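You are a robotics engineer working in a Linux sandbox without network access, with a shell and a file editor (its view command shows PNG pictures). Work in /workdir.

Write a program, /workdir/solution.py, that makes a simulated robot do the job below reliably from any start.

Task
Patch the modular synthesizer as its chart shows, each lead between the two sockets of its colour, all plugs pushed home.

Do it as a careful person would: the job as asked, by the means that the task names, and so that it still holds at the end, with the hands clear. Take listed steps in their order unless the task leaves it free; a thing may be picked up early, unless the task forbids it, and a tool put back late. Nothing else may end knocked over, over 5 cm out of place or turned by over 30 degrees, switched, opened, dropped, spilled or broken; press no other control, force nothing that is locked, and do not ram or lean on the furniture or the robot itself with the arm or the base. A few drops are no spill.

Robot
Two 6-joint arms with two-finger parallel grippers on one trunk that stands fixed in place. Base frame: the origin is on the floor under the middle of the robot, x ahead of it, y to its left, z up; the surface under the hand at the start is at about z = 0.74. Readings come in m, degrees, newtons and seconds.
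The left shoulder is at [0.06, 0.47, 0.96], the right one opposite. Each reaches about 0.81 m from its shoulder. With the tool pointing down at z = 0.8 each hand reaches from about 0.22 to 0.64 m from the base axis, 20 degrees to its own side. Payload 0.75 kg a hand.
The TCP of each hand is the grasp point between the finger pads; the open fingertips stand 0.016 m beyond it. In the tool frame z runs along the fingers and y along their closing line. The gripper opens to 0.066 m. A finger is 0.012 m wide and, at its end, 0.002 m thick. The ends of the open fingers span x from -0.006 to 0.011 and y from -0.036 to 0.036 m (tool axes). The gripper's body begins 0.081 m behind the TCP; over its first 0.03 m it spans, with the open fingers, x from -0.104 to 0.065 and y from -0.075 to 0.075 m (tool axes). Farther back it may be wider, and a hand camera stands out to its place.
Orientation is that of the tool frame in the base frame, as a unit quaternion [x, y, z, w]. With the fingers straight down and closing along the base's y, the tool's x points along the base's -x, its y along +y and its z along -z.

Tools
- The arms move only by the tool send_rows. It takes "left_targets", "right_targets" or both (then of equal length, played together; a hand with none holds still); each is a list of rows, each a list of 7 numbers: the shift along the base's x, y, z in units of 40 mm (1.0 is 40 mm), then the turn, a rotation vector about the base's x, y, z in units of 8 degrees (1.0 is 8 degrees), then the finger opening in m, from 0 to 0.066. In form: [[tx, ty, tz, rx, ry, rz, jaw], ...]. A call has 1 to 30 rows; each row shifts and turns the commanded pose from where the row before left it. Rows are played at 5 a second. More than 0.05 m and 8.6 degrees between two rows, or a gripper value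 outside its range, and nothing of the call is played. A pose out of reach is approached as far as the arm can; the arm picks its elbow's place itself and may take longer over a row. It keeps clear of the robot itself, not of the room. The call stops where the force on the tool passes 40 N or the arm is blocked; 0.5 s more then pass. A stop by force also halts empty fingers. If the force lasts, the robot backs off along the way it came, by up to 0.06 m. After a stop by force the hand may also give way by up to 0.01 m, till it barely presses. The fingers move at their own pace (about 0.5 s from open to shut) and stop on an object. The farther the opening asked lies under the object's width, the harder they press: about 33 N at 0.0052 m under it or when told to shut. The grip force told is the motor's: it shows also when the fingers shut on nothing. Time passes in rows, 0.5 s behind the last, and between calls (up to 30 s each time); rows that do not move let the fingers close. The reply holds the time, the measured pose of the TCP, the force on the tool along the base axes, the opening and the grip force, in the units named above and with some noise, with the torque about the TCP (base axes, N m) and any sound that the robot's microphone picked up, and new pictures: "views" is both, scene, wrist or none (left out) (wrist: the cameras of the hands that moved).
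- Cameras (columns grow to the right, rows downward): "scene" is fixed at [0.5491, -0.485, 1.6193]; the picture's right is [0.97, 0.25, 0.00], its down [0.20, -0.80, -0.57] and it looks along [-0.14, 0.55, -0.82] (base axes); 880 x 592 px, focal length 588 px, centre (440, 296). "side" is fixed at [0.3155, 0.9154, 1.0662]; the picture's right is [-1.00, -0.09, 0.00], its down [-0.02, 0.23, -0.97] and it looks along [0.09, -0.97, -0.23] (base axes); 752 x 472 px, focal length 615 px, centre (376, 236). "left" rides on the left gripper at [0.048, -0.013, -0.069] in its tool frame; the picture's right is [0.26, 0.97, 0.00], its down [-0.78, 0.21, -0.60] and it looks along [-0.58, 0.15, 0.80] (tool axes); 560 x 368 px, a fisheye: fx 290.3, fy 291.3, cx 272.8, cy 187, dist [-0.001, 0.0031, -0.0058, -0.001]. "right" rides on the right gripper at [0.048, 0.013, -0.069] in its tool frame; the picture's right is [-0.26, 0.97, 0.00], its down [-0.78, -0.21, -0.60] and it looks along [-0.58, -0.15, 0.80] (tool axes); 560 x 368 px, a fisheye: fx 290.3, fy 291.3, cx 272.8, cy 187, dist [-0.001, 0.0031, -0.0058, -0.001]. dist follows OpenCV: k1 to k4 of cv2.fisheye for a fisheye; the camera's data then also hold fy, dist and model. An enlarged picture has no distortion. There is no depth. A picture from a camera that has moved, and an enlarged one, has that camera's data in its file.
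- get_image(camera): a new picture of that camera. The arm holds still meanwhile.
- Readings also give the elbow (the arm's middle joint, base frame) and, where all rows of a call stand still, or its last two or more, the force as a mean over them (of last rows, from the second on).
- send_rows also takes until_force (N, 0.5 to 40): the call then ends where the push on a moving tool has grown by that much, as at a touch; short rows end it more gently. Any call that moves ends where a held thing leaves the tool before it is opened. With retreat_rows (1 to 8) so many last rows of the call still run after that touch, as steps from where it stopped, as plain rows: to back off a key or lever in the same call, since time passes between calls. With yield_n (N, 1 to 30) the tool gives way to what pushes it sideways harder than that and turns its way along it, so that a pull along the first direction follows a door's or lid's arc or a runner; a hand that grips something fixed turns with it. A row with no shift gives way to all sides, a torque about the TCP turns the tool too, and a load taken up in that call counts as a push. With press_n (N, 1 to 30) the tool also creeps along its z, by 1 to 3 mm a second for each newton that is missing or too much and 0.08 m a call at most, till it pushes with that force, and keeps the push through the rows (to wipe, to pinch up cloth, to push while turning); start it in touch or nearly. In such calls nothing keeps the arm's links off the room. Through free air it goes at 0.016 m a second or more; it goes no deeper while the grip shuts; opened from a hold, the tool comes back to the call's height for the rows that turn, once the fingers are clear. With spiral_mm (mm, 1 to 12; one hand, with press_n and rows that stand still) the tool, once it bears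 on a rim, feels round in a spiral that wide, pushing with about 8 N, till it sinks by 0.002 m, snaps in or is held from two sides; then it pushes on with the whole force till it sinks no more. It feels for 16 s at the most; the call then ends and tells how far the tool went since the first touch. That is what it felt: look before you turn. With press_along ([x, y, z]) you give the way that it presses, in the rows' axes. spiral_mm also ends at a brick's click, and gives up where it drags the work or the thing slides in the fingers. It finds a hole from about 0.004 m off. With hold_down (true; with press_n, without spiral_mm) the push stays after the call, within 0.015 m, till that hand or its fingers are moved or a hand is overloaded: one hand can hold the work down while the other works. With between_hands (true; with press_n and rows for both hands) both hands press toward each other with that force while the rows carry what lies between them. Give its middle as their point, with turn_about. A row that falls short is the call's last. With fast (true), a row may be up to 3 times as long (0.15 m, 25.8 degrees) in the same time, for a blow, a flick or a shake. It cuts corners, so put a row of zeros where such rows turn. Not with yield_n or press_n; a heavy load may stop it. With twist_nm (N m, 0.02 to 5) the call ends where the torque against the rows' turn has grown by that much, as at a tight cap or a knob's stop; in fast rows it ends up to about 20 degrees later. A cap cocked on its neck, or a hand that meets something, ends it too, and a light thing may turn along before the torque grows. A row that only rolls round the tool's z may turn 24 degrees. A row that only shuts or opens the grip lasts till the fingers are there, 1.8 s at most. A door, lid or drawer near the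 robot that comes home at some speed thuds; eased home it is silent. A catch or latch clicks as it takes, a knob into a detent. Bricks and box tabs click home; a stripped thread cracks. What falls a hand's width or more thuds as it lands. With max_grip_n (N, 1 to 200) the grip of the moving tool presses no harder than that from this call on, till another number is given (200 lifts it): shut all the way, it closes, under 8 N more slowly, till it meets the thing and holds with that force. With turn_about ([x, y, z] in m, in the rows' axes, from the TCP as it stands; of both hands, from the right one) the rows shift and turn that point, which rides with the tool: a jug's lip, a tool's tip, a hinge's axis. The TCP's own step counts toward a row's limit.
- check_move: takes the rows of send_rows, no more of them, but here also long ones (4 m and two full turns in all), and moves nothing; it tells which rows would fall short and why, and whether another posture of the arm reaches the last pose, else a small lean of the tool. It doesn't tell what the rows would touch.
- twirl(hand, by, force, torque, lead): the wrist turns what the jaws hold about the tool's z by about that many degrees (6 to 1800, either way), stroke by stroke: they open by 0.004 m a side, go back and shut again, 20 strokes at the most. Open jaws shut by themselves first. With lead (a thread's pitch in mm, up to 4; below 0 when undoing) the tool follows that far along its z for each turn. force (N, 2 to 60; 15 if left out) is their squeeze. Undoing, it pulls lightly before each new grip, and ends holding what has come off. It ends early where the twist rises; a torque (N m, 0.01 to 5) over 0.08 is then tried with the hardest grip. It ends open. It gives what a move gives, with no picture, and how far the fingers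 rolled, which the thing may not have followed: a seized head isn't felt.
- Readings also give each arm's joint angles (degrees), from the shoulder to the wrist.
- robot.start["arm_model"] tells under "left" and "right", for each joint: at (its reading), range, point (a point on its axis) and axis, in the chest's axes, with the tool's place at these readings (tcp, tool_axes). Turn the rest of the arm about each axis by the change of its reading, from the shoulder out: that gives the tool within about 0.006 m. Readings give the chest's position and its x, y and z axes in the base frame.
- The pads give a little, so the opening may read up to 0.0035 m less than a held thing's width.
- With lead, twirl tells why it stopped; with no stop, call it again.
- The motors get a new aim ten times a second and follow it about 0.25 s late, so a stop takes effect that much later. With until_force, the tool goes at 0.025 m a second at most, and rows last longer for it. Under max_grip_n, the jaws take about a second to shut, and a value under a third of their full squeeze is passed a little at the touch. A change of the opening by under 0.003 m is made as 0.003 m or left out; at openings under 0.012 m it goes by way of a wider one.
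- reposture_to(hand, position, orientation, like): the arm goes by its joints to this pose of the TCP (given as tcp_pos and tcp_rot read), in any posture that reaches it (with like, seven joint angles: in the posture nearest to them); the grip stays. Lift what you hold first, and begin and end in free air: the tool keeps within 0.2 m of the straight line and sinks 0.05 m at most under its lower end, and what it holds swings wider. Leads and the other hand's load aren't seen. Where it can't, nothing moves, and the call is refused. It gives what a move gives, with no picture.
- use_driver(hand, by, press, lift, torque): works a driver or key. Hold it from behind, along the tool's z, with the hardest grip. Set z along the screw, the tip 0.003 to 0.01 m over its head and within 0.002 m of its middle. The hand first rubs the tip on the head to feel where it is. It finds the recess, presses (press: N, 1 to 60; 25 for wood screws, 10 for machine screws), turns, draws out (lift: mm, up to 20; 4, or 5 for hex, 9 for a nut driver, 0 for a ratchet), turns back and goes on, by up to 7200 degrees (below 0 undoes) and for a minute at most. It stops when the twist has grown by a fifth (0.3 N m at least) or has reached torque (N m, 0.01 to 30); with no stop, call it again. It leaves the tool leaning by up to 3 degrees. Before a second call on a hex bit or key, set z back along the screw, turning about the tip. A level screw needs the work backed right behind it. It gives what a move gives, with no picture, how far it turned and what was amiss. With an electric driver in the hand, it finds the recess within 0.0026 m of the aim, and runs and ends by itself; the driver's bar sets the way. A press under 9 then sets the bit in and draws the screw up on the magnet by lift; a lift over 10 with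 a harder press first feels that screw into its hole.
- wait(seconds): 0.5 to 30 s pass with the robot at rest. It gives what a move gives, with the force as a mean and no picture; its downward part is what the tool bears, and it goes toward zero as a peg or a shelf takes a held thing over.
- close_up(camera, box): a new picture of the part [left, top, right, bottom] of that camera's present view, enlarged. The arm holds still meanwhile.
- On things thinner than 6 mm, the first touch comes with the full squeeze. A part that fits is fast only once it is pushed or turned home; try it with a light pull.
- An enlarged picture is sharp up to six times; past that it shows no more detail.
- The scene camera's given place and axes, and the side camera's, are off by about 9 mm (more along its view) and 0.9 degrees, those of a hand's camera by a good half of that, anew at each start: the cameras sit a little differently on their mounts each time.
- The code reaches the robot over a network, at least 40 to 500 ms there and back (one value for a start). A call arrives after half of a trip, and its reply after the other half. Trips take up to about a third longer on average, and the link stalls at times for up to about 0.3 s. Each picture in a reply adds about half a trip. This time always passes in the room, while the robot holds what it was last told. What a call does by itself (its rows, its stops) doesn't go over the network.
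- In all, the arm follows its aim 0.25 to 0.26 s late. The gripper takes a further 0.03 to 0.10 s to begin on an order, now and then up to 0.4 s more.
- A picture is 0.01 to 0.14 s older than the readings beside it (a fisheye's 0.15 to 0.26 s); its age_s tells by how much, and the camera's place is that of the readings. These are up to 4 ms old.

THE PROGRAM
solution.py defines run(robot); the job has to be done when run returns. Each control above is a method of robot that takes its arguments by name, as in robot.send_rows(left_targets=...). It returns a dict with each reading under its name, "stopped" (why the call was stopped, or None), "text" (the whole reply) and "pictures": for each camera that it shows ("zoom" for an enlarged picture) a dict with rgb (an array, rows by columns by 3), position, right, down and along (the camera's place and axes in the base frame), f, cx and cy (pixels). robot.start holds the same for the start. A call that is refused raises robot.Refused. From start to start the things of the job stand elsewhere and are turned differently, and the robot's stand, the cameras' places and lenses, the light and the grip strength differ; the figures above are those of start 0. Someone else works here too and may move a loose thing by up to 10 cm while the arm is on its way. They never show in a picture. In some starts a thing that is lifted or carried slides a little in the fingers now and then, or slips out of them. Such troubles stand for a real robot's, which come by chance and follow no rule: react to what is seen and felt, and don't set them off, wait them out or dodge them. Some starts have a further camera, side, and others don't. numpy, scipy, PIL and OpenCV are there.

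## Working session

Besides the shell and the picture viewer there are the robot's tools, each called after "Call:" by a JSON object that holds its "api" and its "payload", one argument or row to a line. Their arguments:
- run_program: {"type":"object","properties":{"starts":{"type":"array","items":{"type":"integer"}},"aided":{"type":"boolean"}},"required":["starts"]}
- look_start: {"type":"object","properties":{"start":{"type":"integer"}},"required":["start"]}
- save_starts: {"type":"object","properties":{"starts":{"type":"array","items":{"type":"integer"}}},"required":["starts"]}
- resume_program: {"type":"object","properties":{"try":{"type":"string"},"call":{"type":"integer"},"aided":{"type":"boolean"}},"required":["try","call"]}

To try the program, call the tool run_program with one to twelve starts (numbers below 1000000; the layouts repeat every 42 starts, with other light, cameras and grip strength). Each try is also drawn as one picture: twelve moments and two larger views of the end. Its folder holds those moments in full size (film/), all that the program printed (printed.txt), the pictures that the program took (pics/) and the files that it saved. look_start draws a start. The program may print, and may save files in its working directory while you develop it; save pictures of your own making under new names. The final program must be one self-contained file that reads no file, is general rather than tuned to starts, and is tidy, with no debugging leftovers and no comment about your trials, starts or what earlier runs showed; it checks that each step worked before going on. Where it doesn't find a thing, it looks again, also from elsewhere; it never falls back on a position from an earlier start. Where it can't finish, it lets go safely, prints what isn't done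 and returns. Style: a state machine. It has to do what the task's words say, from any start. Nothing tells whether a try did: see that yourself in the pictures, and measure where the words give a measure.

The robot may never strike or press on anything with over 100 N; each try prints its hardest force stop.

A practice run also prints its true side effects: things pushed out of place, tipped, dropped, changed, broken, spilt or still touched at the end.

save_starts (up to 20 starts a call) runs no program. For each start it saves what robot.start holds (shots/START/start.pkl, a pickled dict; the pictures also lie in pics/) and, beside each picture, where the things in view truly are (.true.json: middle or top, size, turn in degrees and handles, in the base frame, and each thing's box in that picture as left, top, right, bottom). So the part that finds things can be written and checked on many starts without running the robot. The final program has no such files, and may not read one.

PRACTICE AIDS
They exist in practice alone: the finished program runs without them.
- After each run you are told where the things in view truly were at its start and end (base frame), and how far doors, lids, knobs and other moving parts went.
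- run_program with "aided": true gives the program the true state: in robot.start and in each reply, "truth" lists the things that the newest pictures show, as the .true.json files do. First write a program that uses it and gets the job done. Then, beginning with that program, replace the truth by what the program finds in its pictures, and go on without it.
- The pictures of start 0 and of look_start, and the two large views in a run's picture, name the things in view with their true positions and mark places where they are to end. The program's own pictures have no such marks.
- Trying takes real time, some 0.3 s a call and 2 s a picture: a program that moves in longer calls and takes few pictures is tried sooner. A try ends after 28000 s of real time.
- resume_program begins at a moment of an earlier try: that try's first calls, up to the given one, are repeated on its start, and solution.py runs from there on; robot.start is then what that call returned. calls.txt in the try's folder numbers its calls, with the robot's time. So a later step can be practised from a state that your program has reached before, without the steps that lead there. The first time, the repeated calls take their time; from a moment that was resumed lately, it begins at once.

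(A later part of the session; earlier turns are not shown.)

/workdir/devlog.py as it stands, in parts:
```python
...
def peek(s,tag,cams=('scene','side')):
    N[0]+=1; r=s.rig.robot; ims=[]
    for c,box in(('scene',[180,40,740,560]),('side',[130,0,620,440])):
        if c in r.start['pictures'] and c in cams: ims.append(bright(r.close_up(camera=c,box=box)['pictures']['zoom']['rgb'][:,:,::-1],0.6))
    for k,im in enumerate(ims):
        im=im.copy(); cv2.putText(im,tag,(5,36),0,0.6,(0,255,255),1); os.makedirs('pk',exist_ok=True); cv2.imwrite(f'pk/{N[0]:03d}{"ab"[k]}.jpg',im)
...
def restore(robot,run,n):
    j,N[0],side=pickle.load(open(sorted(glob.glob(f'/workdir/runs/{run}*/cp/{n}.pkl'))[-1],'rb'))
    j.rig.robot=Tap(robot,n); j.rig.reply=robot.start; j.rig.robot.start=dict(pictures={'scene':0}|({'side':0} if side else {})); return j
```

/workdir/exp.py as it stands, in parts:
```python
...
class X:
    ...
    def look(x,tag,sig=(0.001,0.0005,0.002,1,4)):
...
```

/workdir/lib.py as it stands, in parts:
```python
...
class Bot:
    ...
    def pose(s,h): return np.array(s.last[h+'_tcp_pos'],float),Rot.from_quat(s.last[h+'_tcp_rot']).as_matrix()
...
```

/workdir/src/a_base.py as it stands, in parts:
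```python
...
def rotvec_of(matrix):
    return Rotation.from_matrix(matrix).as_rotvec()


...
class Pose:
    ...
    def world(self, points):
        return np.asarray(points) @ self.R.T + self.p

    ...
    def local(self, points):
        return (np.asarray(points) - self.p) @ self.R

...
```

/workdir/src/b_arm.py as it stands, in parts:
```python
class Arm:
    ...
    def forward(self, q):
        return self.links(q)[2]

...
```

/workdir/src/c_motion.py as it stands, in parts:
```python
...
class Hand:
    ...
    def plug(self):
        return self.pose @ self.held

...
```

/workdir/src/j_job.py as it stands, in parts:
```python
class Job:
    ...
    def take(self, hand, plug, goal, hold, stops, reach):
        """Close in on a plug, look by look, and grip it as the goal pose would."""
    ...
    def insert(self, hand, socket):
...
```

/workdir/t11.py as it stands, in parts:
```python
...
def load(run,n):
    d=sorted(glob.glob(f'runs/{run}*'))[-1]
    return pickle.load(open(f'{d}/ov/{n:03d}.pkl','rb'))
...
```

```bash
cd /workdir && cat src/h_room.py src/i_plans.py
```

```text
CORD_LENGTH, CORD_BEND = 0.25, 0.027
FINGER_SPHERES = 12


def hand_spheres(name, opening):
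    """The gripper as spheres (x, y, z, radius) in the tool frame, the fingers first."""
    spheres = []
    for back, side in itertools.product((0.004, 0.012, 0.022, 0.036, 0.054, 0.075), (1, -1)):
        radius = 0.0045 + 0.22 * back
        spheres.append((FINGER_X, side * (opening / 2 + 0.2 * back), FINGER_TIP - back, radius))
    spheres += [(0, y, -0.1, 0.026) for y in np.linspace(-0.054, 0.054, 5)]
    spheres += [(0, 0, z, 0.038) for z in (-0.135, -0.17, -0.2)]
    spheres += [(-0.087, 0, -0.117, 0.03), (-0.05, 0, -0.125, 0.022), (0.05, -0.013 * SIDE[name], -0.074, 0.019)]
    return np.array(spheres)


def body(hand, q, opening=None):
    """Gripper, forearm and held plug at these joint angles, as sphere centres in the base frame and radii."""
    elbow, wrist, pose = hand.arm.links(q)
    spheres = hand_spheres(hand.name, hand.width if opening is None else opening)
    centres = spheres[:, :3] @ np.swapaxes(pose.R, -1, -2) + pose.p[..., None, :]
    forearm = elbow[..., None, :] + np.linspace(0, 0.8, 5)[:, None] * (wrist - elbow)[..., None, :]
    return np.concatenate([centres, forearm], -2), np.r_[spheres[:, 3], np.full(5, 0.042)]


def without_fingers(spheres):
    return spheres[0][..., FINGER_SPHERES:, :], spheres[1][FINGER_SPHERES:]


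def beads(start, end, count, radius):
    """A row of spheres between two points."""
    return start[..., None, :] + np.linspace(0, 1, count)[:, None] * (end - start)[..., None, :], np.full(count, radius)


def hanging_spot(plug):
    """About where the front of the other plug's barrel hangs when only this one is held."""
    half_bend = np.arccos(np.clip(plug.z[..., 2:], -1, 1)) / 2
    drop = CORD_LENGTH + PLUG_BACK - 2 * CORD_BEND * (1 - np.cos(half_bend))
    return plug.ahead(-PLUG_BACK).p - 2 * CORD_BEND * np.sin(half_bend) * unit(plug.z * (1, 1, 0)) - drop * UP


def cord_end(plug):
    """The point behind a plug from which its cord can go any way."""
    return plug.ahead(-PLUG_BACK - CORD_BEND).p


def cord_slack(one, another):
    return CORD_LENGTH - 2 * CORD_BEND - length(cord_end(one) - cord_end(another))


def gap_between(a, b):
    """The least distance between two sets of spheres."""
    squares = (a[0] ** 2).sum(-1)[..., :, None] + (b[0] ** 2).sum(-1)[..., None, :] - 2 * a[0] @ np.swapaxes(b[0], -1, -2)
    return (np.sqrt(over(squares)) - a[1][:, None] - b[1]).min((-1, -2))


def lack(gap, wanted):
    """Millimetres by which a gap falls short."""
    return 1000 * over(wanted - gap)


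class Room:
    """What the hands keep clear of, as boxes."""

    def __init__(self):
        self.panel = None
        self.chart = None
        self.seated = {}

    def blocks(self, cords):
        """Boxes as (frame, low corner, high corner); with `cords`, the space that patched leads take up too."""
        base = Pose(np.zeros(3), np.eye(3))
        blocks = [(base, (-1, -2, 0), (2, 2, TABLE_Z)), (base, (-1, -2, 0), (0.175, 2, 0.835))]
        if self.panel:
            blocks += [(self.panel, (-0.085, -0.152, -0.1), (0.147, 0.152, 0.003)),
                       (self.panel, (0.08, -0.13, 0), (0.112, 0.13, 0.03))]
            blocks += [(self.panel, SOCKETS[socket] - (0.006, 0.006, 0), SOCKETS[socket] + (0.006, 0.006, 0.042))
                       for socket in self.seated]
            if cords and len(self.seated) > 1:
                spots = np.array([SOCKETS[socket] for socket in self.seated])
                blocks.append((self.panel, spots.min(0) - (0.03, 0.03, 0), spots.max(0) + (0.03, 0.03, 0.1)))
        if self.chart:
            blocks.append(self.chart)
        return blocks

    def gap(self, spheres, cords=True):
        """The least distance from a set of spheres to the room."""
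        gaps = []
        for frame, low, high in self.blocks(cords):
            inside = frame.local(spheres[0])
            beyond = np.maximum(low - inside, inside - high)
            gaps.append((length(over(beyond)) - over(-beyond.max(-1)) - spheres[1]).min(-1))
        return np.min(gaps, axis=0)


def minimise(cost, low, high, count=600, rounds=6, start=None):
    """Search a box of parameters; cost(rows) gives each row's faults and its dislike. Returns the best row and its faults."""
    low, high = np.array(low, float), np.array(high, float)
    rows = CHANCE.uniform(low, high, (2 * count, len(low)))
    if start is not None:
        rows[0] = start
    for step in range(rounds + 1):
        faults, dislike = cost(rows)
        order = np.argsort(faults + dislike)[:count // 20]
        if step == rounds:
            return rows[order[0]], float(faults[order[0]]), float(dislike[order[0]])
        parents = np.repeat(rows[order], 19, axis=0)
        rows = np.vstack([rows[order], parents + CHANCE.normal(size=parents.shape) * (high - low) * 0.1 * 0.6 ** step])
        rows = np.clip(rows, low, high)


class Planner:
    """Finds routes that keep the arms off the room and each other, and the lead slack and free."""

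    def __init__(self, hands, room):
        self.hands, self.room = hands, room
        self.anchor = None

    def faults(self, postures, moving, margin=0.025, plugs_clear=None):
        """Millimetres of missing clearance for arrays of postures of both hands."""
        bodies = {hand: body(hand, q) for hand, q in postures.items()}
        faults = lack(gap_between(*bodies.values()), margin + 0.005)
        for hand in moving:
            faults = faults + lack(self.room.gap(bodies[hand]), margin)
        plugs = {hand: hand.arm.forward(q) @ hand.held for hand, q in postures.items() if hand.hold}
        for hand, plug in plugs.items():
            shape = beads(plug.ahead(PIN_LENGTH).p, plug.ahead(-PLUG_BACK).p, 3, 0.007)
            other = next(bodies[other] for other in bodies if other is not hand)
            faults = faults + lack(gap_between(shape, other), 0.015)
            if hand in (plugs_clear or moving):
                faults = faults + lack(self.room.gap(shape), 0.012)
        ends = list(plugs.values()) + ([self.anchor] if self.anchor else [])
        if len(ends) == 2:
            slack = cord_slack(*ends)
            faults = faults + lack(slack, 0.012) + (0.2 * lack(-slack, -0.06) if len(plugs) == 2 else 0)
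            cord = beads(*np.broadcast_arrays(*map(cord_end, ends)), 8, 0.002)
        elif plugs:
            cord = beads(cord_end(ends[0]), hanging_spot(ends[0]) - PIN_LENGTH * UP, 10, 0.01)
            faults = faults + 0.5 * lack(self.room.gap(cord), 0.01)
        else:
            return faults
        for hand, spheres in bodies.items():
            faults = faults + 0.5 * lack(gap_between(cord, without_fingers(spheres) if hand.hold else spheres), 0 if hand.hold else 0.02)
        return faults

    def routes(self, goals):
        """Joint routes for the hands that have goals: curves bent away from whatever is in the way."""
        t = np.linspace(0, 1, 21)[:, None]
        bends = np.c_[t * (1 - t) ** 2, t ** 2 * (1 - t)] * 6.75

        def curves(rows):
            pulls = rows.reshape(len(rows), len(goals), 2, 6)
            return {hand: hand.q + t * (goal - hand.q) + bends @ pulls[:, k] for k, (hand, goal) in enumerate(goals.items())}

        def cost(rows):
            moving = curves(rows)
            faults = self.faults({hand: moving.get(hand, hand.q) for hand in self.hands}, goals)
            faults = faults + sum(hand.arm.strain(q, margin=8) for hand, q in moving.items())
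            excused = np.maximum(faults[:, :1] * (1 - t.T) ** 3, faults[:, -1:] * t.T ** 3)
            return over(faults - excused).max(1) + over(faults - excused).mean(1), 4 * length(rows)

        best = np.zeros(12 * len(goals))
        faults = cost(best[None])[0][0]
        for span in (0.25, 0.5):
            if faults > 3:
                limit = np.tile(vec(1, 1, 1, 1.5, 1.5, 1.5) * span, 2 * len(goals))
                best, faults, _ = minimise(cost, -limit, limit, count=120, rounds=7, start=best)
        return {hand: curve[0] for hand, curve in curves(best[None]).items()}, faults
HOVER = 0.075


def pin_grip(lean, depth=0.009):
    """A plug held by its pin, in the tool frame; `lean` is the angle of its axis from the tool's z toward x."""
    return Pose(vec(FINGER_X, 0, FINGER_TIP - depth), rot_y(np.radians(lean))).ahead(-0.018)


def barrel_grip(lean):
    """A plug held by its barrel, the pin standing out beyond the fingers."""
    return Pose(vec(FINGER_X, 0, 0.005), rot_y(np.radians(lean))).ahead(0.02)


def effort(hand, q):
    """Dislike of a posture for its distance from the present one and from a relaxed wrist."""
    return length(q - hand.q) + 0.7 * length(q[..., 3:] - (0, 1.1, 0))


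def tool_axes(heading, tilt, roll):
    return tool(heading, tilt) @ rot_z(np.radians(roll))


def bearing(hand, point):
    return heading_of(point - hand.arm.shoulder)


def plan_pick(room, hand, plug):
    """The tool's pose for taking a lying plug by its pin, with the plan's faults and dislike."""
    heading = heading_of(plug.z)

    def goals(rows):
        way, lean, cant = np.where(rows[..., 0] < 0, -1, 1), rows[..., 1], rows[..., 2]
        frame = Pose(plug.p, tool(heading, 90) @ rot_z(np.radians(cant + 90 * (1 + way))))
        return frame @ pin_grip(way * (90 - lean), 0.006).inverse()

    def cost(rows):
        goal, faults = goals(rows), 0
        for back in (0.055, 0):
            q = hand.arm.posture(goal.ahead(-back))
            faults = faults + hand.arm.strain(q, 12) + lack(room.gap(without_fingers(body(hand, q, 0.024)), False), 0.012)
        return faults, 0.3 * effort(hand, q) + (rows[:, 2] / 8) ** 2 + ((rows[:, 1] - 5) / 15) ** 2

    best, faults, dislike = minimise(cost, (-1, -15, -25), (1, 30, 25), count=200)
    return goals(best), faults, dislike


def plan_handover(planner, giver, taker, lean):
    """Poses of both tools at which the taker can grip the barrel of the plug that the giver holds by its pin."""
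    grip, room, anchor = barrel_grip(lean), planner.room, planner.anchor

    def goals(rows):
        frames = [Pose(rows[..., :3], tool_axes(rows[..., 3], rows[..., 4], rows[..., k])) for k in (5, 6)]
        return frames[0] @ giver.held.inverse(), frames[1] @ grip.inverse(), frames[1]

    def cost(rows):
        give, take, plug = goals(rows)
        q = {giver: giver.arm.posture(give), taker: taker.arm.posture(take)}
        giving, taking = body(giver, q[giver]), body(taker, q[taker], 0.028)
        faults = sum(hand.arm.strain(q[hand]) + hand.arm.strain(hand.arm.posture(pose.ahead(-0.055)), 8)
                     for hand, pose in ((giver, give), (taker, take)))
        faults += lack(room.gap(giving), 0.02) + lack(room.gap(taking), 0.02)
        faults += lack(gap_between(without_fingers(giving), taking), 0.02) + lack(gap_between(giving, without_fingers(taking)), 0.02)
        view = beads((take @ taker.mount).p, plug.ahead(-BARREL_LENGTH / 2).p, 6, 0.004)
        faults += lack(gap_between(view, giving), 0.006)
        dislike = effort(giver, q[giver]) + 0.5 * effort(taker, q[taker]) + 0.25 * lack(gap_between(giving, taking), 0.006)
        droop = plug.R[:, 2, 0]
        if anchor:
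            reach = anchor.ahead(-PLUG_BACK - 0.03).p - plug.ahead(-PLUG_BACK - 0.03).p
            faults += lack(0.17 - length(reach), 0) + 40 * over(0.6 + (unit(reach) * plug.R[..., 0]).sum(-1)) + 40 * over(-droop)
            dislike += 20 * over(0.13 - length(reach))
        else:
            spot = hanging_spot(plug)
            faults += 40 * over(0.3 - droop) + 0.5 * lack(room.gap(beads(spot - PIN_LENGTH * UP, spot + 0.2 * UP, 5, 0.02)), 0.02)
            dislike += 0.03 * lack(spot[:, 2], 0.87)
        return faults, dislike

    low, high = ((anchor.p - (0.2, 0.2, -0.08), anchor.p + (0.1, 0.2, 0.22)) if anchor else ((0.22, -0.3, 1.08), (0.5, 0.3, 1.25)))
    best, faults, _ = minimise(cost, (*low, -200, 0, -200, -200), (*high, 200, 110, 200, 200), count=1000, rounds=8)
    return *goals(best)[:2], faults


def plan_catch(planner, holder, catcher):
    """Where the holder lets the loose plug hang, and the catcher's pose at that plug's pin."""
    room = planner.room

    def goals(rows):
        hold = Pose(holder.pose.p + rows[..., :3], turn(rows[..., 3:6]) @ holder.pose.R)
        hanging = Pose(hanging_spot(hold @ holder.held), tool(rows[..., 6], 0))
        return hold, hanging @ pin_grip(rows[..., 7]).inverse(), hanging

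    def cost(rows):
        hold, catch, hanging = goals(rows)
        q = holder.arm.posture(hold)
        holding = body(holder, q)
        faults = holder.arm.strain(q, 12) + lack(room.gap(holding), 0.03)
        faults += lack(room.gap(beads(hanging.ahead(PIN_LENGTH).p, hanging.ahead(-0.2).p, 5, 0.02)), 0.03)
        if holder.hold == "barrel":
            faults += 40 * over(0.15 - (hold @ holder.held).R[:, 2, 0])
        for back in (0.1, -0.025, 0):
            q_catch = catcher.arm.posture(catch.ahead(-back))
            catching = body(catcher, q_catch, 0.03)
            faults += catcher.arm.strain(q_catch) + lack(room.gap(catching), 0.03) + lack(gap_between(holding, catching), 0.03)
        return faults, 3 * length(q - holder.q) + 0.7 * effort(catcher, q_catch) + ((rows[:, 7] - 72) / 15) ** 2

    toward = bearing(catcher, holder.pose.p)
    span = vec(0.3, 0.45, 0.35, 1, 1, 1)
    for part in (0, 1):
        best, faults, _ = minimise(cost, (*-span * part, toward - 100, 58), (*span * part, toward + 100, 90), rounds=3 + 5 * part)
        if faults < 3:
            break
    return *goals(best), faults


def over_socket(room, socket, heading, height):
    """A plug upright over a socket, the front of its barrel at that height."""
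    return Pose(room.panel.world(SOCKETS[socket]) + height * UP, tool(heading, 0))


def insertion_faults(room, hand, held, socket, heading):
    """Faults of putting a plug into a socket with the tool at that heading, and the posture when it is home."""
    faults = 0
    for height in (HOVER, 0):
        q = hand.arm.posture(over_socket(room, socket, heading, height) @ held.inverse())
        faults = faults + hand.arm.strain(q, 12)
    return faults + lack(room.gap(without_fingers(body(hand, q, 0.014)), False), 0.006), q


def plan_insertion(planner, hand, helper, socket):
    """The heading for the inserting tool and, where the helper holds the lead's other plug, its place meanwhile."""
    room, spot = planner.room, planner.room.panel.world(SOCKETS[socket])

    def waiting(rows):
        return Pose(spot + rows[..., 1:4], tool_axes(rows[..., 4], rows[..., 5], rows[..., 6]))

    def cost(rows):
        faults, q = insertion_faults(room, hand, hand.held, socket, rows[:, 0])
        dislike = 0.5 * length(q[:, 3:] - (0, 1.1, 0))
        far_end = planner.anchor
        if helper.hold:
            wait = waiting(rows)
            q_wait, far_end = helper.arm.posture(wait), wait @ helper.held
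            faults = faults + helper.arm.strain(q_wait)
            for height in (HOVER, 0):
                q = hand.arm.posture(over_socket(room, socket, rows[:, 0], height) @ hand.held.inverse())
                faults = faults + planner.faults({hand: q, helper: q_wait}, [helper], margin=0.03, plugs_clear=[helper])
            dislike = dislike + 0.7 * effort(helper, q_wait) + 0.05 * lack(cord_end(far_end)[:, 2], PANEL_Z + 0.14)
        toward = unit((far_end.ahead(-PLUG_BACK).p - spot)[..., :2])
        behind = -(toward[..., 0] * np.cos(np.radians(rows[:, 0])) + toward[..., 1] * np.sin(np.radians(rows[:, 0])))
        return faults, dislike + 6 * over(behind + 0.3)

    ahead, aside = bearing(hand, spot), bearing(helper, spot)
    best, faults, _ = minimise(cost, (ahead - 110, -0.27, -0.27, 0.06, aside - 80, -10, -70),
                               (ahead + 110, 0.15, 0.27, 0.26, aside + 80, 85, 70), rounds=7)
    return best[0], waiting(best), faults
```

```bash
cd /workdir && cat src/j_job.py devlog.py exp.py dbg.py ov.py dev.py mont.py
```

```text
class Job:
    def __init__(self, robot):
        self.rig = Rig(robot)
        self.hands = list(self.rig.hands.values())
        self.room = Room()
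        self.planner = Planner(self.hands, self.room)
        self.colour = None

    def other(self, hand):
        return self.rig.hands[OTHER[hand.name]]

    def travel(self, goals, speed=1.0):
        """Bring one or both tools to their poses by a clear route."""
        routes, faults = self.planner.routes({hand: hand.arm.posture(pose) for hand, pose in goals.items()})
        if faults > 15:
            raise Setback(f"no clear route {faults}")
        if self.rig.follow(routes, speed):
            raise Setback("a hand was stopped on its way")

    def rest_pose(self, hand):
        return Pose((0.33, 0.33 * SIDE[hand.name], 1.02), tool(0, 5))

    def calibrate_cameras(self):
        self.travel({hand: self.rest_pose(hand) for hand in self.hands})
        for hand in self.hands:
            views = []
            for opening in (OPEN, 0.03):
                self.rig.grip(hand, opening)
                self.rig.wait(0.5)
                views.append((self.rig.picture(hand, (110, 40, 450, 340)), hand.pose, hand.width))
            hand.lens_shift, merit = camera_offset(views)
            hand.gains = white_balance(views[0][0].rgb)
            self.rig.grip(hand, OPEN)

    def view_pose(self, hand, target, distance, turned=0, tilt=10, roll=0):
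        """A reachable pose, tilted further if need be, from which the hand's camera sees the target beyond its fingertips."""
        for tilt in range(tilt, 60, 5):
            axes = tool_axes(bearing(hand, target) + turned, tilt, roll)
            pose = Pose(target - axes @ (distance * unit(vec(-0.2, 0, 1)) + hand.mount.p), axes)
            if hand.arm.strain(hand.arm.posture(pose), 10) == 0:
                return pose
        return None

    def survey(self):
        target, views = vec(0.43, -0.04, PANEL_Z), []
        for hand in self.hands[::-1]:
            for turned, tilt, roll in ((0, 15, 0), (-45, 20, 20), (45, 20, -20), (0, 40, 0)):
                pose = self.view_pose(hand, target, 0.25, turned, tilt, roll)
                if pose:
                    self.travel({hand: pose})
                    panel, count = find_rings(self.rig.picture(hand, (60, 0, 500, 260)))
                    if count >= 9 and not views:
                        target = panel.p
                    if count >= 14:
                        views.append((hand, hand.q - hand.offsets, hand.pose.inverse() @ panel))
                        self.room.panel = solve_offsets(views, self.hands)
                        target = self.room.panel.p
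            self.travel({hand: self.rest_pose(hand)})
        print("survey", [view[0].name for view in views], self.room.panel.p, [np.degrees(h.offsets).round(1) for h in self.hands])

    def sight(self, hand, point, radius):
        return Sight(self.rig.look(hand, point, radius), hand, self.colour)

    def see(self, hand, guess, reach, depth=0.02, swing=20):
        plug = self.sight(hand, guess.ahead(-BARREL_LENGTH / 2).p, reach + 0.035).find(guess, reach, depth, swing)
        if plug is None:
            raise Setback(f"the {self.colour} plug is not where it was expected")
        return plug

    def take(self, hand, plug, goal, hold, stops, reach):
        """Close in on a plug, look by look, and grip it as the goal pose would."""
        grip = goal.inverse() @ plug
        for back in (*stops, 0, 0, 0):
            self.rig.go(hand, goal.ahead(-back))
            plug = self.see(hand, plug, reach, max(reach, 0.012))
            axes = turn_onto(goal.R @ grip.z, plug.z) @ goal.R
            goal, reach = Pose(plug.p - axes @ grip.p, axes), max(reach / 2, 0.01)
            print("  take", back, (goal.local(hand.pose.p) * 1e3).round(1), round(hand.pose.gap(goal)[1], 1))
            if back == 0 and np.all(np.abs(goal.local(hand.pose.p)) < (0.002, 0.003, 0.002)):
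                break
        seen = hand.pose.inverse() @ plug
        self.rig.grip(hand, 0, rows=2)
        low, high = (0.003, 0.0075) if hold == "pin" else (0.0105, 0.0145)
        print("  width", hand.width)
        if not low < hand.width < high:
            raise Setback(f"the {hand.name} hand missed the {hold}")
        hand.hold, hand.held = hold, plug_pose(seen.p * (1, 0, 1), seen.z * (1, 0, 1), (0, 1, 0))

    def inspect(self, hand, sight=None):
        """Measure how the held plug sits in the fingers."""
        sight = sight or self.sight(hand, hand.plug.ahead(-0.01).p, 0.04)
        plug, share = sight.settle(hand.plug, vec(0.002, 0.0007, 0.003, 2, 6))
        held = hand.pose.inverse() @ plug
        print("  held", hand.name, (held.p * 1e3).round(1), np.degrees(np.arctan2(held.z[:2], held.z[2])).round(1), round(share, 2), round(float(sight.colouring(plug)), 2))
        hand.held = plug_pose(held.p, held.z, (0, 1, 0))

    def let_go(self, hand, back=0.055):
        self.rig.grip(hand, 0.026)
        hand.hold = None
        self.rig.go(hand, hand.pose.ahead(-back))

    def pick(self, hand):
        side = SIDE[hand.name]
        target = self.room.panel.world(vec(0.02, 0.26 * side, TABLE_Z - PANEL_Z))
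        self.rig.grip(hand, OPEN)
        self.travel({hand: self.view_pose(hand, target, 0.28, -90 * side - bearing(hand, target), 0)})
        plugs = Sight(self.rig.picture(hand, (40, 0, 520, 300)), hand, self.colour).lying(TABLE_Z + BARREL_RADIUS)
        print("lying", [(plug.p.round(3), round(heading_of(plug.z))) for plug in plugs])
        plans = [(*plan_pick(self.room, hand, plug), plug) for plug in plugs[:2]]
        goal, faults, dislike, plug = min(plans, key=lambda plan: plan[1] + plan[2])
        print("pick", round(faults, 1), round(dislike, 1), np.degrees(hand.arm.posture(goal)).round())
        hand.jaw = 0.024
        self.travel({hand: goal.ahead(-0.055)})
        self.take(hand, plug, goal, "pin", (0.055, 0.018), 0.016)
        self.rig.go(hand, hand.pose.shifted(0.06 * UP))
        self.inspect(hand)
        self.rig.go(hand, hand.pose.shifted(0.2 * UP))

    def hand_over(self, giver, taker, lean):
        give, take, faults = plan_handover(self.planner, giver, taker, lean)
        print("handover", round(faults, 1), (give @ giver.held).p.round(2), (give @ giver.held).z.round(2),
              np.degrees(giver.arm.posture(give)).round(), np.degrees(taker.arm.posture(take)).round())
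        taker.jaw = 0.028
        self.travel({giver: give, taker: take.ahead(-0.055)}, 0.8)
        self.inspect(giver)
        self.peek("before handover")
        self.take(taker, giver.plug, take.shifted(giver.plug.p - (take @ barrel_grip(lean)).p), "barrel", (0.055, 0.02), 0.016)
        self.let_go(giver)
        self.inspect(taker)
        self.peek("after handover")

    def catch(self, holder, catcher):
        hold, goal, plug, faults = plan_catch(self.planner, holder, catcher)
        print("catch", round(faults, 1), (hold.p - holder.pose.p).round(2), plug.p.round(3), np.degrees(catcher.arm.posture(goal)).round())
        catcher.jaw = 0.04
        self.travel({catcher: goal.ahead(-0.1)} | ({holder: hold} if hold.gap(holder.pose)[0] > 0.005 else {}), 0.8)
        self.rig.wait(2)
        seen = self.see(catcher, plug, 0.06, 0.05, 30)
        print("  hanging off by", ((seen.p - plug.p) * 1e3).round(), seen.z.round(2))
        spin = turn_onto(plug.z, seen.z)
        goal = Pose(seen.p + spin @ (goal.p - plug.p), spin @ goal.R)
        catcher.jaw = 0.03
        self.take(catcher, seen, goal, "pin", (0.04,), 0.025)
        self.inspect(catcher)
        self.peek("caught")

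    def insert(self, hand, socket):
        helper = self.other(hand)
        heading, waiting, faults = plan_insertion(self.planner, hand, helper, socket)
        print("insert", round(faults, 1), round(heading), (waiting.p - self.room.panel.world(SOCKETS[socket])).round(2), np.degrees(helper.arm.posture(waiting)).round())
        goals = {hand: over_socket(self.room, socket, heading, HOVER) @ hand.held.inverse()}
        if helper.hold:
            goals[helper] = waiting
        self.travel(goals, 0.8)
        self.peek("hover")
        spot = self.room.panel.world(SOCKETS[socket])
        for height in (0.045, 0.033, 0.033, 0.033):
            self.rig.go(hand, Pose(spot + height * UP, tool(heading, 0)) @ hand.held.inverse())
            sight = self.sight(hand, hand.plug.p, 0.05)
            self.inspect(hand, sight)
            panel, count = fit_rings(sight.camera, self.room.panel, [SOCKETS[socket]], (0.008, 0.003), 1, 0.003)
            spot = panel.world(SOCKETS[socket])
            miss = hand.plug.ahead(PIN_LENGTH).p - spot
            print("  aim", count, ((spot - self.room.panel.world(SOCKETS[socket])) * 1e3).round(1), (miss * 1e3).round(1), hand.plug.z.round(3))
            if height < 0.04 and norm(miss[:2]) < 0.0012:
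                break
        for height in (0.022, 0.012, 0.002, -0.006, -0.014):
            stopped = self.rig.go(hand, Pose(spot + height * UP, tool(heading, 0)) @ hand.held.inverse(), speed=0.3)
            print("  down", height, ((hand.plug.p - spot) * 1e3).round(1), hand.force, stopped, self.rig.reply.get("sound"), hand.width)
            self.inspect(hand)
        print(self.rig.reply["text"][-300:])
        self.rig.go(hand, hand.pose)
        self.rig.grip(hand, 0.026)
        self.sight(hand, hand.plug.p, 0.05)
        self.room.seated[socket] = self.colour
        self.planner.anchor = over_socket(self.room, socket, 0, 0) if helper.hold else None
        hand.hold = None
        self.rig.go(hand, hand.pose.ahead(-0.03).shifted(0.05 * UP))
        self.peek("inserted")
"dev only: logs every plug fit with an overlay"
import dev, os, copy
from dbg import *
LOG=[]; N=[0]; T0=time.time()
def snapshot(s):
    h=s.hand; return dict(cam=copy.copy(s.camera),hand=NS(name=h.name,pose=h.pose,width=h.width,gains=h.gains,hold=h.hold))
_init=Sight.__init__
def init(s,camera,hand,colour):
    _init(s,camera,hand,colour); N[0]+=1; s.n=N[0]; s.depth=0; s.im=bright(camera.rgb[:,:,::-1]).copy(); s.colour=colour
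    os.makedirs('ov',exist_ok=True); s.rec=snapshot(s)|dict(colour=colour,calls=[],n=s.n); flush(s)
def flush(s):
    cv2.imwrite(f'ov/{s.n:03d}.jpg',s.im); pickle.dump(s.rec,open(f'ov/{s.n:03d}.pkl','wb'))
Sight.__init__=init
def wrap(name):
    f=getattr(Sight,name)
    def g(s,*a,**k):
        s.depth+=1
        try: r=f(s,*a,**k)
        finally: s.depth-=1
        if s.depth==0:
            s.rec['calls'].append((name,a,k,r))
            if a and isinstance(a[0],Pose): draw_plug(s.im,s.camera,a[0],(255,120,0))
            for p in (r if isinstance(r,list) else [r[0]] if isinstance(r,tuple) else [r]):
                if isinstance(p,Pose): draw_plug(s.im,s.camera,p)
            cv2.putText(s.im,f'{s.hand.name} {name}',(5,36),0,0.6,(0,255,255),1); flush(s)
        return r
    setattr(Sight,name,g)
for n in('find','settle','lying'): wrap(n)
def peek(s,tag,cams=('scene','side')):
    N[0]+=1; r=s.rig.robot; ims=[]
    for c,box in(('scene',[180,40,740,560]),('side',[130,0,620,440])):
        if c in r.start['pictures'] and c in cams: ims.append(bright(r.close_up(camera=c,box=box)['pictures']['zoom']['rgb'][:,:,::-1],0.6))
    for k,im in enumerate(ims):
        im=im.copy(); cv2.putText(im,tag,(5,36),0,0.6,(0,255,255),1); os.makedirs('pk',exist_ok=True); cv2.imwrite(f'pk/{N[0]:03d}{"ab"[k]}.jpg',im)
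Job.peek=peek

import atexit,glob
class Tap:
    "counts and logs the calls"
    def __init__(s,robot,n=0): s._r=robot; s.n=n; s.start=robot.start; s.Refused=robot.Refused; s.log=[]; atexit.register(s.dump)
    def dump(s): pickle.dump(s.log,open('log.pkl','wb'))
    def __getattr__(s,name):
        f=getattr(s._r,name)
        def g(**k):
            r=f(**k); s.n+=1; s.log.append((s.n,name,k,{a:b for a,b in r.items() if a!='pictures'})); return r
        return g
def checkpoint(j,tag=''):
    r=j.rig.robot; j.rig.robot=None; rep=j.rig.reply; j.rig.reply=None; os.makedirs('cp',exist_ok=True)
    pickle.dump((j,N[0],r.start['pictures'].keys().__contains__('side')),open(f'cp/{r.n}.pkl','wb')); j.rig.robot=r; j.rig.reply=rep
    if tag: print('CP',r.n,tag)
def restore(robot,run,n):
    j,N[0],side=pickle.load(open(sorted(glob.glob(f'/workdir/runs/{run}*/cp/{n}.pkl'))[-1],'rb'))
    j.rig.robot=Tap(robot,n); j.rig.reply=robot.start; j.rig.robot.start=dict(pictures={'scene':0}|({'side':0} if side else {})); return j
from devlog import *
class X:
    def __init__(x,j,socket,hand=None):
        x.j=j; x.hand=hand or j.hands[1]; x.socket=socket; x.heading=j.heading
        if not hasattr(j,'state'): j.state=dict(panel=j.room.panel)
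    def look(x,tag,sig=(0.001,0.0005,0.002,1,4)):
        j,hand,state,heading=x.j,x.hand,x.j.state,x.heading
        s=j.sight(hand,hand.plug.p,0.055); pl=hand.plug
        pl,share=s.settle(pl,vec(*sig))
        h=hand.pose.inverse()@pl; hand.held=plug_pose(h.p,h.z,(0,1,0))
        panel,n=trace_rings(s,state['panel'],list(SOCKETS),[pl],pl.ahead(PIN_LENGTH).p); state['panel']=panel
        tip=(pl.ahead(PIN_LENGTH).p-panel.world(SOCKETS[x.socket]))
        print(s.n,tag,'tip',(tip@rot_z(np.radians(heading))*1e3).round(1),'ax',np.degrees(pl.z@rot_z(np.radians(heading)))[:2].round(1),'held',(h.p*1e3).round(1),round(np.degrees(np.arctan2(h.z[0],h.z[2])),1),round(share,2),'n',round(n,1),'F',(hand.force@rot_z(np.radians(heading))).round(1),hand.width)
        return tip
    def goto(x,height,ahead=0,speed=1,side=0):
        spot=x.j.state['panel'].world(SOCKETS[x.socket])+ahead*compass(x.heading)+side*compass(x.heading+90)
        x.j.rig.go(x.hand,Pose(spot+(height+PIN_LENGTH)*UP,tool(x.heading,0))@x.hand.held.inverse(),speed)
    def raw(x,*shifts,still=2,**k):
        r=x.j.rig.robot.send_rows(**{x.hand.name+'_targets':[[*(s/0.04),0,0,0,x.hand.jaw] for s in shifts]+[[0]*6+[x.hand.jaw]]*still},**k); x.j.rig.take(r)
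        t=r['text'].split('clock')[0].strip()
        if t or r['stopped']: print('   >',t[:400],'|',r['clock'],[(k,v) for k,v in r.items() if not k.startswith(('left','right','chest')) and k not in('text','pictures','clock')])
from dev import *
from mont import mont,bright
from types import SimpleNamespace as NS
def draw_plug(im,cam,plug,col=(0,255,255),k=1):
    P,T,S=plug_outline(plug,cam.pose.p); P=P[S]
    for u in cam.project(P): cv2.circle(im,tuple(np.round((u*k+(k-1)/2)*8).astype(int)),9,col,-1,cv2.LINE_AA,3)
    for s in(PIN_LENGTH,): cv2.drawMarker(im,tuple(np.round(cam.project(plug.world(vec(0,0,s)))*k).astype(int)),col,cv2.MARKER_CROSS,7)
def fake_hand(last,n,shift=np.zeros(3)):
    return NS(name=n,pose=Pose(last[n+'_tcp_pos'],Rotation.from_quat(last[n+'_tcp_rot']).as_matrix()),width=last[n+'_width'],gains=np.ones(3,np.float32))
import sys,glob,cv2
from mont import mont
# ov.py RUN ov|pk cols width [from to] 
d=sorted(glob.glob(f'runs/{sys.argv[1]}*'))[-1]; fs=sorted(glob.glob(f'{d}/{sys.argv[2]}/*.jpg'))
if len(sys.argv)>5:
    keep=set()
    for a in sys.argv[5:]:
        lo,_,hi=a.partition('-'); keep|=set(range(int(lo),int(hi or lo)+1))
    fs=[f for f in fs if int(f.split('/')[-1][:3]) in keep]
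cv2.imwrite('v/m.png',mont([cv2.imread(f) for f in fs],int(sys.argv[3]),int(sys.argv[4]),labels=[f.split('/')[-1][:-4] for f in fs])); print(len(fs))
import sys,pickle,time,glob
for f in sorted(glob.glob('/workdir/src/[a-y]_*.py')): exec(compile(open(f).read(),f,'exec'),globals())
np.set_printoptions(suppress=True,precision=4,linewidth=170)
import sys,cv2,numpy as np,glob
def mont(ims,cols,w=560,h=None,labels=None):
    out=[]
    h=h or max(int(round(i.shape[0]*w/i.shape[1])) for i in ims)
    for k,im in enumerate(ims):
        s=min(w/im.shape[1],h/im.shape[0]); r=cv2.resize(im,None,fx=s,fy=s,interpolation=cv2.INTER_AREA if s<1 else cv2.INTER_CUBIC)[:h,:w]
        c=np.zeros((h,w,3),np.uint8); c[:r.shape[0],:r.shape[1]]=r
        if labels: cv2.putText(c,str(labels[k]),(5,16),0,0.5,(0,255,255),1)
        out.append(c)
    while len(out)%cols: out.append(np.zeros_like(out[0]))
    return np.vstack([np.hstack(out[i:i+cols]) for i in range(0,len(out),cols)])
def bright(im,g=0.7): return (255*(im/255.)**g).astype(np.uint8)
if __name__=='__main__':
    d=sys.argv[1]; cols=int(sys.argv[2]); w=int(sys.argv[3])
    if not d.startswith('runs'): d=sorted(glob.glob(f'runs/{d}*'))[-1]
    fs=[f for n in sys.argv[4:] for f in sorted(glob.glob(f'{d}/pics/{n}*.png'))] if len(sys.argv)>4 else [f for f in sorted(glob.glob(f'{d}/pics/*.png')) if '/000_' not in f]
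    cv2.imwrite('v/m.png',mont([bright(cv2.imread(f)) for f in fs],cols,w,labels=[f.split('/')[-1] for f in fs]))
```

```bash
cd /workdir && ls runs | tail -8 && ls runs/018*/ runs/018*/pk runs/018*/ov && cat runs/018*/printed.txt && python ov.py 018 pk 2 560
```

```text
011_start0
012_start0
013_start0
014_start0
015_start0
016_start0
017_start0
018_start0
runs/018_start0/:
calls.txt
cp
film
film.png
log.pkl
ov
pics
pk
printed.txt
solution.py

runs/018_start0/ov:
036.jpg
036.pkl
037.jpg
037.pkl

runs/018_start0/pk:
038a.jpg
038b.jpg
   >  | 178.0 [('stopped', 'stopped in row 10 (right hand): it sank and bears again, or is held from two sides; the commanded pose is now the measured one'), ('the right tool went since the first touch', [-0.0011, -0.0016, -0.0191]), ('stopped in row 10 (right hand)', 'it sank and bears again, or is held from two sides; the commanded pose is now the measured one')]
36 spiral tip [ -1.3   0.  -18.2] ax [-1.2 -0.2] held [12.3  0.  22. ] 30.7 0.49 n 2.0 F [-7.7  0.1  0.3] 0.0125
CP 121 sp
37 press tip [ -1.4   0.1 -19.5] ax [-4.3  0.4] held [13.2 -0.2 19.8] 35.3 0.48 n 2.0 F [-6.9  0.4 21.1] 0.0125
2
```

View /workdir/v/m.png

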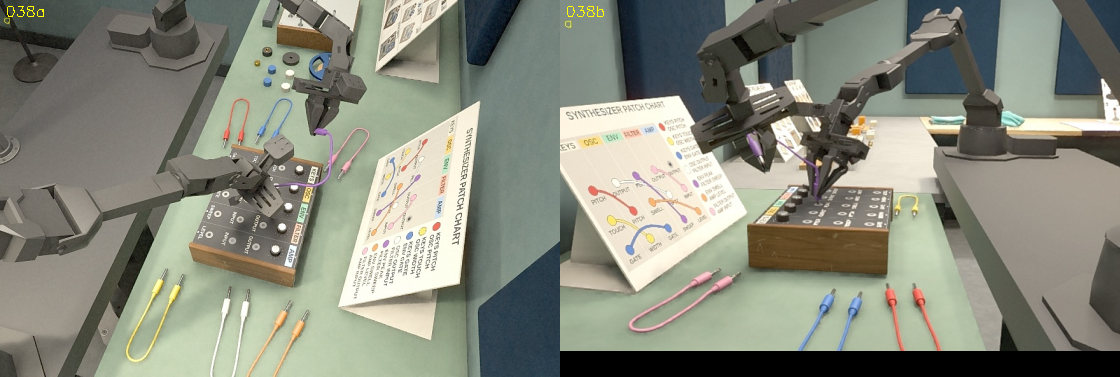

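```bash
cd /workdir && python - <<'E'
import json,glob
f=glob.glob('shots/0/*.true.json')+glob.glob('pics/*0*scene*.true.json')
print(f[:3]); d=json.load(open(f[0])); print(str(d)[:1500])
import pickle
L=pickle.load(open('runs/018_start0/log.pkl','rb'))
for n,name,k,r in L[:1]:
    print(n,name,{a:b for a,b in r.items() if a!='text'}); print(r['text'])
E
```

```text
[]Traceback (most recent call last):
  File "<stdin>", line 3, in <module>
IndexError: list index out of range
```

```bash
cd /workdir && ls shots/0 pics | head -20; python - <<'E'
import json,glob
f=glob.glob('shots/0/**/*.true.json',recursive=True)+glob.glob('pics/*.true.json')
print(f[:3]); d=json.load(open(f[0])); print(str(d)[:1200])
import pickle
L=pickle.load(open('runs/018_start0/log.pkl','rb'))
for n,name,k,r in L[:1]:
    print(n,name,{a:b for a,b in r.items() if a!='text'}); print(r['text'])
E
```

```text
pics:

shots/0:
pics
start.pkl
['shots/0/pics/000_side.true.json', 'shots/0/pics/000_scene.true.json', 'shots/0/pics/000_right.true.json']
{'time_s': 0.0, 'things': [{'name': 'red synthesizer lead', 'centre': [0.281, 0.341, 0.743], 'corners': [[0.259, 0.391, 0.742], [0.268, 0.272, 0.747], [0.308, 0.277, 0.747], [0.291, 0.395, 0.742]], 'top_z': 0.747, 'box': [440, 381, 501, 454]}, {'name': 'red synthesizer plug', 'centre': [0.272, 0.24, 0.747], 'size': [0.014, 0.014, 0.07], 'yaw': 42.0, 'tilt': 90, 'foot_top_z': [0.74, 0.754], 'box': [465, 354, 482, 384]}, {'name': 'red synthesizer plug', 'centre': [0.312, 0.244, 0.747], 'size': [0.014, 0.014, 0.07], 'yaw': 159.0, 'tilt': 90, 'foot_top_z': [0.74, 0.754], 'box': [431, 354, 447, 385]}, {'name': 'yellow synthesizer lead', 'centre': [0.265, -0.291, 0.743], 'corners': [[0.244, -0.342, 0.742], [0.276, -0.344, 0.742], [0.29, -0.226, 0.747], [0.251, -0.223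, 0.747]], 'top_z': 0.747, 'box': [447, 245, 473, 258]}, {'name': 'yellow synthesizer plug', 'centre': [0.253, -0.19, 0.747], 'size': [0.014, 0.014, 0.07], 'yaw': 121.0, 'tilt': 90, 'foot_top_z': [0.74, 0.754], 'box': [465, 258, 473, 272]}, {'name': 'yellow synthesizer plug', 'centre': [0.293, -0.193, 0.747], 'size': [0.014, 0.014, 0.07], 'yaw': 51.0, 'tilt': 90, 'foot_top_z': [0.74, 0.754], 'box': [443, 257, 451, 271]}, {'na
120 send_rows {'stopped': 'stopped in row 10 (right hand): it sank and bears again, or is held from two sides; the commanded pose is now the measured one', 'clock': 178.0, 'left_tcp_pos': [0.5115, 0.168, 0.9215], 'left_tcp_rot': [0.472, 0.828, -0.29, 0.092], 'left_contact_force': [0.2, -0.7, 0.7], 'left_mean force': [-1.53, 0.68, 0.37], 'left_ft_torque': [0.01, 0.07, -0.02], 'left_width': 0.0047, 'left_gripper_force': 33.1, 'left_joint angles': [21.7, 35.8, 0.0, 70.5, 37.0, 71.2, -49.2], 'left_elbow': [0.268, 0.3871, 1.1689], 'right_tcp_pos': [0.4478, 0.0177, 0.8512], 'right_tcp_rot': [-0.437, 0.864, 0.101, 0.227], 'right_contact_force': [-4.9, -6.0, 0.3], 'right_mean force': [2.56, 2.87, 7.53], 'right_ft_torque': [0.21, -0.37, 0.03], 'right_width': 0.0125, 'right_gripper_force': 32.8, 'right_joint angles': [51.6, 43.2, 0.0, 68.7, -0.6, 39.5, -1.7], 'right_elbow': [0.2141, -0.2749, 1.1381], "right joints allow a turn about the tool's z of": [170.0, -170.0], 'the right tool went since the first touch': [-0.0011, -0.0016, -0.0191], 'chest position': [0.0, 0.0001, 0.9598], 'chest axes': [[1.0, 0.0, 0.0001], [0.0, 1.0, 0.0], [-0.0001, 0.0, 1.0]], 'stopped in row 10 (right hand)': 'it sank and bears again, or is held from two sides; the commanded pose is now the measured one'}
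clock: 178.0
left_tcp_pos: [0.5115, 0.168, 0.9215]
left_tcp_rot: [0.472, 0.828, -0.29, 0.092]
left_contact_force: [0.2, -0.7, 0.7]
left_mean force: [-1.53, 0.68, 0.37]
left_ft_torque: [0.01, 0.07, -0.02]
left_width: 0.0047
left_gripper_force: 33.1
left_joint angles: [21.7, 35.8, 0.0, 70.5, 37.0, 71.2, -49.2]
left_elbow: [0.268, 0.3871, 1.1689]
right_tcp_pos: [0.4478, 0.0177, 0.8512]
right_tcp_rot: [-0.437, 0.864, 0.101, 0.227]
right_contact_force: [-4.9, -6.0, 0.3]
right_mean force: [2.56, 2.87, 7.53]
right_ft_torque: [0.21, -0.37, 0.03]
right_width: 0.0125
right_gripper_force: 32.8
right_joint angles: [51.6, 43.2, 0.0, 68.7, -0.6, 39.5, -1.7]
right_elbow: [0.2141, -0.2749, 1.1381]
right joints allow a turn about the tool's z of: [170.0, -170.0]
the right tool went since the first touch: [-0.0011, -0.0016, -0.0191]
chest position: [0.0, 0.0001, 0.9598]
chest axes: [[1.0, 0.0, 0.0001], [0.0, 1.0, 0.0], [-0.0001, 0.0, 1.0]]
stopped in row 10 (right hand): it sank and bears again, or is held from two sides; the commanded pose is now the measured one
```

```bash
cd /workdir && cat >> exp.py <<'E'
KP=vec(43,265,227,10,37,10.4)
def jac(arm,q,point):
    p=arm.forward(q); loc=p.local(point)
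    return np.array([(arm.forward(q+1e-6*e).world(loc)-point)/1e-6 for e in np.eye(6)]).T
def truth(x,colour='purple',cam='scene'):
    r=x.j.rig.robot.get_image(camera=cam); t=r.get('truth')
    t=t['things'] if isinstance(t,dict) and 'things' in t else t
    if isinstance(t,dict): t=[a for v in t.values() for a in (v['things'] if isinstance(v,dict) else v)]
    for a in t:
        if a['name'].startswith(colour) and 'plug' in a['name'] and a['centre'][2]<0.87: print('      true',a['centre'],a.get('tilt'),a.get('foot_top_z'))
def command(x,qc,rows=3,still=2,**k):
    "move the commanded joints from x.qc to qc"
    h=x.hand; path=np.array([x.qc+(qc-x.qc)*t for t in np.linspace(0,1,rows+1)]); aims=h.arm.forward(path-h.offsets)
    turns=rotvec_of(aims.R[1:]@np.swapaxes(aims.R[:-1],1,2))
    R=np.c_[np.diff(aims.p,axis=0)/0.04,np.degrees(turns)/8,np.full(rows,h.jaw)].tolist()+[[0]*6+[h.jaw]]*still
    r=x.j.rig.robot.send_rows(**{h.name+'_targets':R},**k); x.j.rig.take(r); x.qc=qc
    t=r['text'].split('clock')[0].strip()
    if t or r['stopped']: print('   >',t[:300],r['stopped'])
    ex=[(k,v) for k,v in r.items() if not k.startswith(('left','right','chest')) and k not in('text','pictures','clock','stopped','truth')]
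    if ex: print('   ex',ex)
    J=jac(h.arm,h.q,h.pose.p); tau=KP*(qc-h.q)
    Jf=np.vstack([J,np.array([rotvec_of(h.arm.forward(h.q+1e-6*e).R@h.pose.R.T)/1e-6 for e in np.eye(6)]).T])
    W=np.linalg.solve(Jf.T,tau); Rz=rot_z(np.radians(x.heading))
    print('   model F',(-W[:3]@Rz).round(1),'T',(-W[3:]@Rz).round(2),'read',(np.array(r.get(h.name+'_mean force',h.force))@Rz).round(1),(np.array(r[h.name+'_ft_torque'])@Rz).round(2))
X.truth=truth; X.command=command
E
cat > solution.py <<'E'
import sys
sys.path.insert(0,'/workdir')
from exp import *
def run(robot):
    j=restore(robot,'018',121); x=X(j,(2,0)); h=x.hand; x.qc=h.q.copy(); x.truth()
    for F in (6,12,16,20,24,28,32):
        J=jac(h.arm,h.q,h.plug.p)
        x.command(h.q+J.T@vec(0,0,-F)/KP); x.look(f'F{F}'); x.truth()
    x.command(h.q.copy()); x.look('relax'); x.truth(); j.peek('a')
E
```

```text
(no output)
```

Call:
{"api": "resume_program", "payload": {
  "try": "018_start0",
  "call": 121,
  "aided": true
}}

```text
start 0: the program ran to its end; ended at 195 s after 27 calls; force stops 0; side effects: sy purple b is still touched; sy purple a is still touched; picture: runs/019_start0/film.png
truly, at the start (base frame, m): red synthesizer lead middle [0.281, 0.341, 0.743]; red synthesizer plug middle [0.272, 0.24, 0.747], turned 42.0 degrees; red synthesizer plug middle [0.312, 0.244, 0.747], turned 159.0 degrees; yellow synthesizer lead middle [0.265, -0.291, 0.743]; yellow synthesizer plug middle [0.253, -0.19, 0.747], turned 121.0 degrees; yellow synthesizer plug middle [0.293, -0.193, 0.747], turned 51.0 degrees; blue synthesizer lead middle [0.392, 0.373, 0.743]; blue synthesizer plug middle [0.359, 0.276, 0.747], turned 27.0 degrees; blue synthesizer plug middle [0.398, 0.271,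 0.747], turned 144.0 degrees; white synthesizer lead middle [0.434, -0.294, 0.743]; white synthesizer plug middle [0.406, -0.196, 0.747], turned 131.0 degrees; white synthesizer plug middle [0.446, -0.193, 0.747], turned 60.0 degrees; purple synthesizer lead middle [0.454, 0.357, 0.743]; purple synthesizer plug middle [0.446, 0.255, 0.747], turned 42.0 degrees; purple synthesizer plug middle [0.486, 0.26, 0.747], turned 159.0 degrees; orange synthesizer lead middle [0.517, -0.295, 0.743]
truly, at the end (base frame, m): red synthesizer lead middle [0.281, 0.341, 0.743]; red synthesizer plug middle [0.272, 0.24, 0.747], turned 42.0 degrees; red synthesizer plug middle [0.312, 0.244, 0.747], turned 159.0 degrees; yellow synthesizer lead middle [0.265, -0.291, 0.743]; yellow synthesizer plug middle [0.253, -0.19, 0.747], turned 121.0 degrees; yellow synthesizer plug middle [0.293, -0.193, 0.747], turned 51.0 degrees; blue synthesizer lead middle [0.392, 0.373, 0.743]; blue synthesizer plug middle [0.359, 0.276, 0.747], turned 27.0 degrees; blue synthesizer plug middle [0.398, 0.271, 0.747], turned 144.0 degrees; white synthesizer lead middle [0.434, -0.294, 0.743]; white synthesizer plug middle [0.406, -0.196, 0.747], turned 131.0 degrees; white synthesizer plug middle [0.446, -0.193, 0.747], turned 60.0 degrees; purple synthesizer lead middle [0.522, 0.043, 0.933]; purple synthesizer plug middle [0.522, 0.154, 0.932], turned 68.0 degrees; purple synthesizer plug middle [0.447, 0.018, 0.832], turned 163.0 degrees; orange synthesizer lead middle [0.517, -0.295, 0.743]
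      true [0.447, 0.018, 0.832] 1 [0.797, 0.867]
   model F [-6.2 -0.   5.4] T [ 0.01 -1.27  0.02] read [ 3.4 -0.2  5.4] [ 0.1  -0.48  0.  ]
37 F6 tip [ -1.1   0.1 -18.4] ax [-1.3 -0. ] held [12.1  0.1 22.3] 30.7 0.48 n 1.9 F [ 1.6 -0.4  5.4] 0.0125
      true [0.447, 0.018, 0.832] 1 [0.797, 0.867]
   model F [-3.9 -0.  12.3] T [-0.01 -0.55  0.  ] read [13.1 -0.2 11.5] [-0.01 -0.13  0.01]
38 F12 tip [ -1.5   0.2 -19.4] ax [-1.3  0.3] held [11.6 -0.  23.3] 30.5 0.46 n 1.9 F [12.9 -0.2 11.8] 0.0125
      true [0.446, 0.017, 0.832] 1 [0.797, 0.867]
   model F [-3.9 -0.2 16.5] T [ 0.06 -0.57  0.05] read [16.7  0.1 11.4] [-0.08 -0.5   0.  ]
39 F16 tip [ -1.1   0.3 -19.9] ax [-1.2  0.6] held [11.1 -0.  24. ] 30.2 0.47 n 1.9 F [15.6  0.9 11.4] 0.0125
      true [0.446, 0.017, 0.832] 1 [0.796, 0.867]
   model F [-5.8  0.2 19.9] T [-0.08 -1.05 -0.07] read [26.7 -0.4 13.8] [ 0.05 -0.55  0.01]
40 F20 tip [ -1.    0.4 -19.9] ax [-0.8  0.8] held [10.1 -0.  24. ] 29.6 0.41 n 1.7 F [26.9 -0.5 14.7] 0.0125
      true [0.446, 0.017, 0.832] 2 [0.796, 0.867]
   model F [-11.9   0.1  23.7] T [ 0.01 -1.64  0.02] read [21.9 -0.1 16.4] [ 0.1  -0.6  -0.03]
41 F24 tip [ -7.9   1.2 -25.4] ax [-1.8  1.2] held [ 9.7  0.6 24. ] 28.9 0.02 n 1.2 F [16.9 -0.2 15.8] 0.0129
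      true [0.446, 0.017, 0.832] 2 [0.796, 0.867]
   >  stopped in row 5 (right hand): the held thing left the tool; the commanded pose is now the measured one
   ex [('stopped in row 5 (right hand)', 'the held thing left the tool; the commanded pose is now the measured one')]
   model F [-11.6   0.2  26.5] T [-0.03 -1.28 -0.02] read [15.3  0.1 22.4] [-0.12 -0.31  0.04]
42 F28 tip [-23.5   1.4 -37.5] ax [-5.3  1.3] held [10.6  0.6 24.8] 29.3 0.02 n 1.7 F [-4.4  0.1 -0.5] 0.0
      true [0.447, 0.018, 0.831] 0 [0.796, 0.867]
   model F [-33.9   0.5  35.5] T [-0.03 -5.58  0.05] read [15.5  0.3  6.1] [-0.1  -0.17  0.03]
43 F32 tip [-31.5   1.3 -37.2] ax [-7.3  1.2] held [10.7  0.6 24.5] 30.1 -0.02 n 1.9 F [15.3 -0.3  7.1] 0.0
      true [0.447, 0.018, 0.831] 0 [0.796, 0.867]
   model F [58.7 -1.1  7.4] T [ 0.2  11.39 -0.03] read [-17.3  -0.  -11.1] [ 0.11 -0.01 -0.03]
44 relax tip [-17.6   1.3 -24.5] ax [-3.6  1.2] held [10.3  0.6 25. ] 28.3 -0.01 n 1.5 F [-19.   -0.2 -11.3] 0.0
      true [0.447, 0.018, 0.832] 2 [0.796, 0.867]
```

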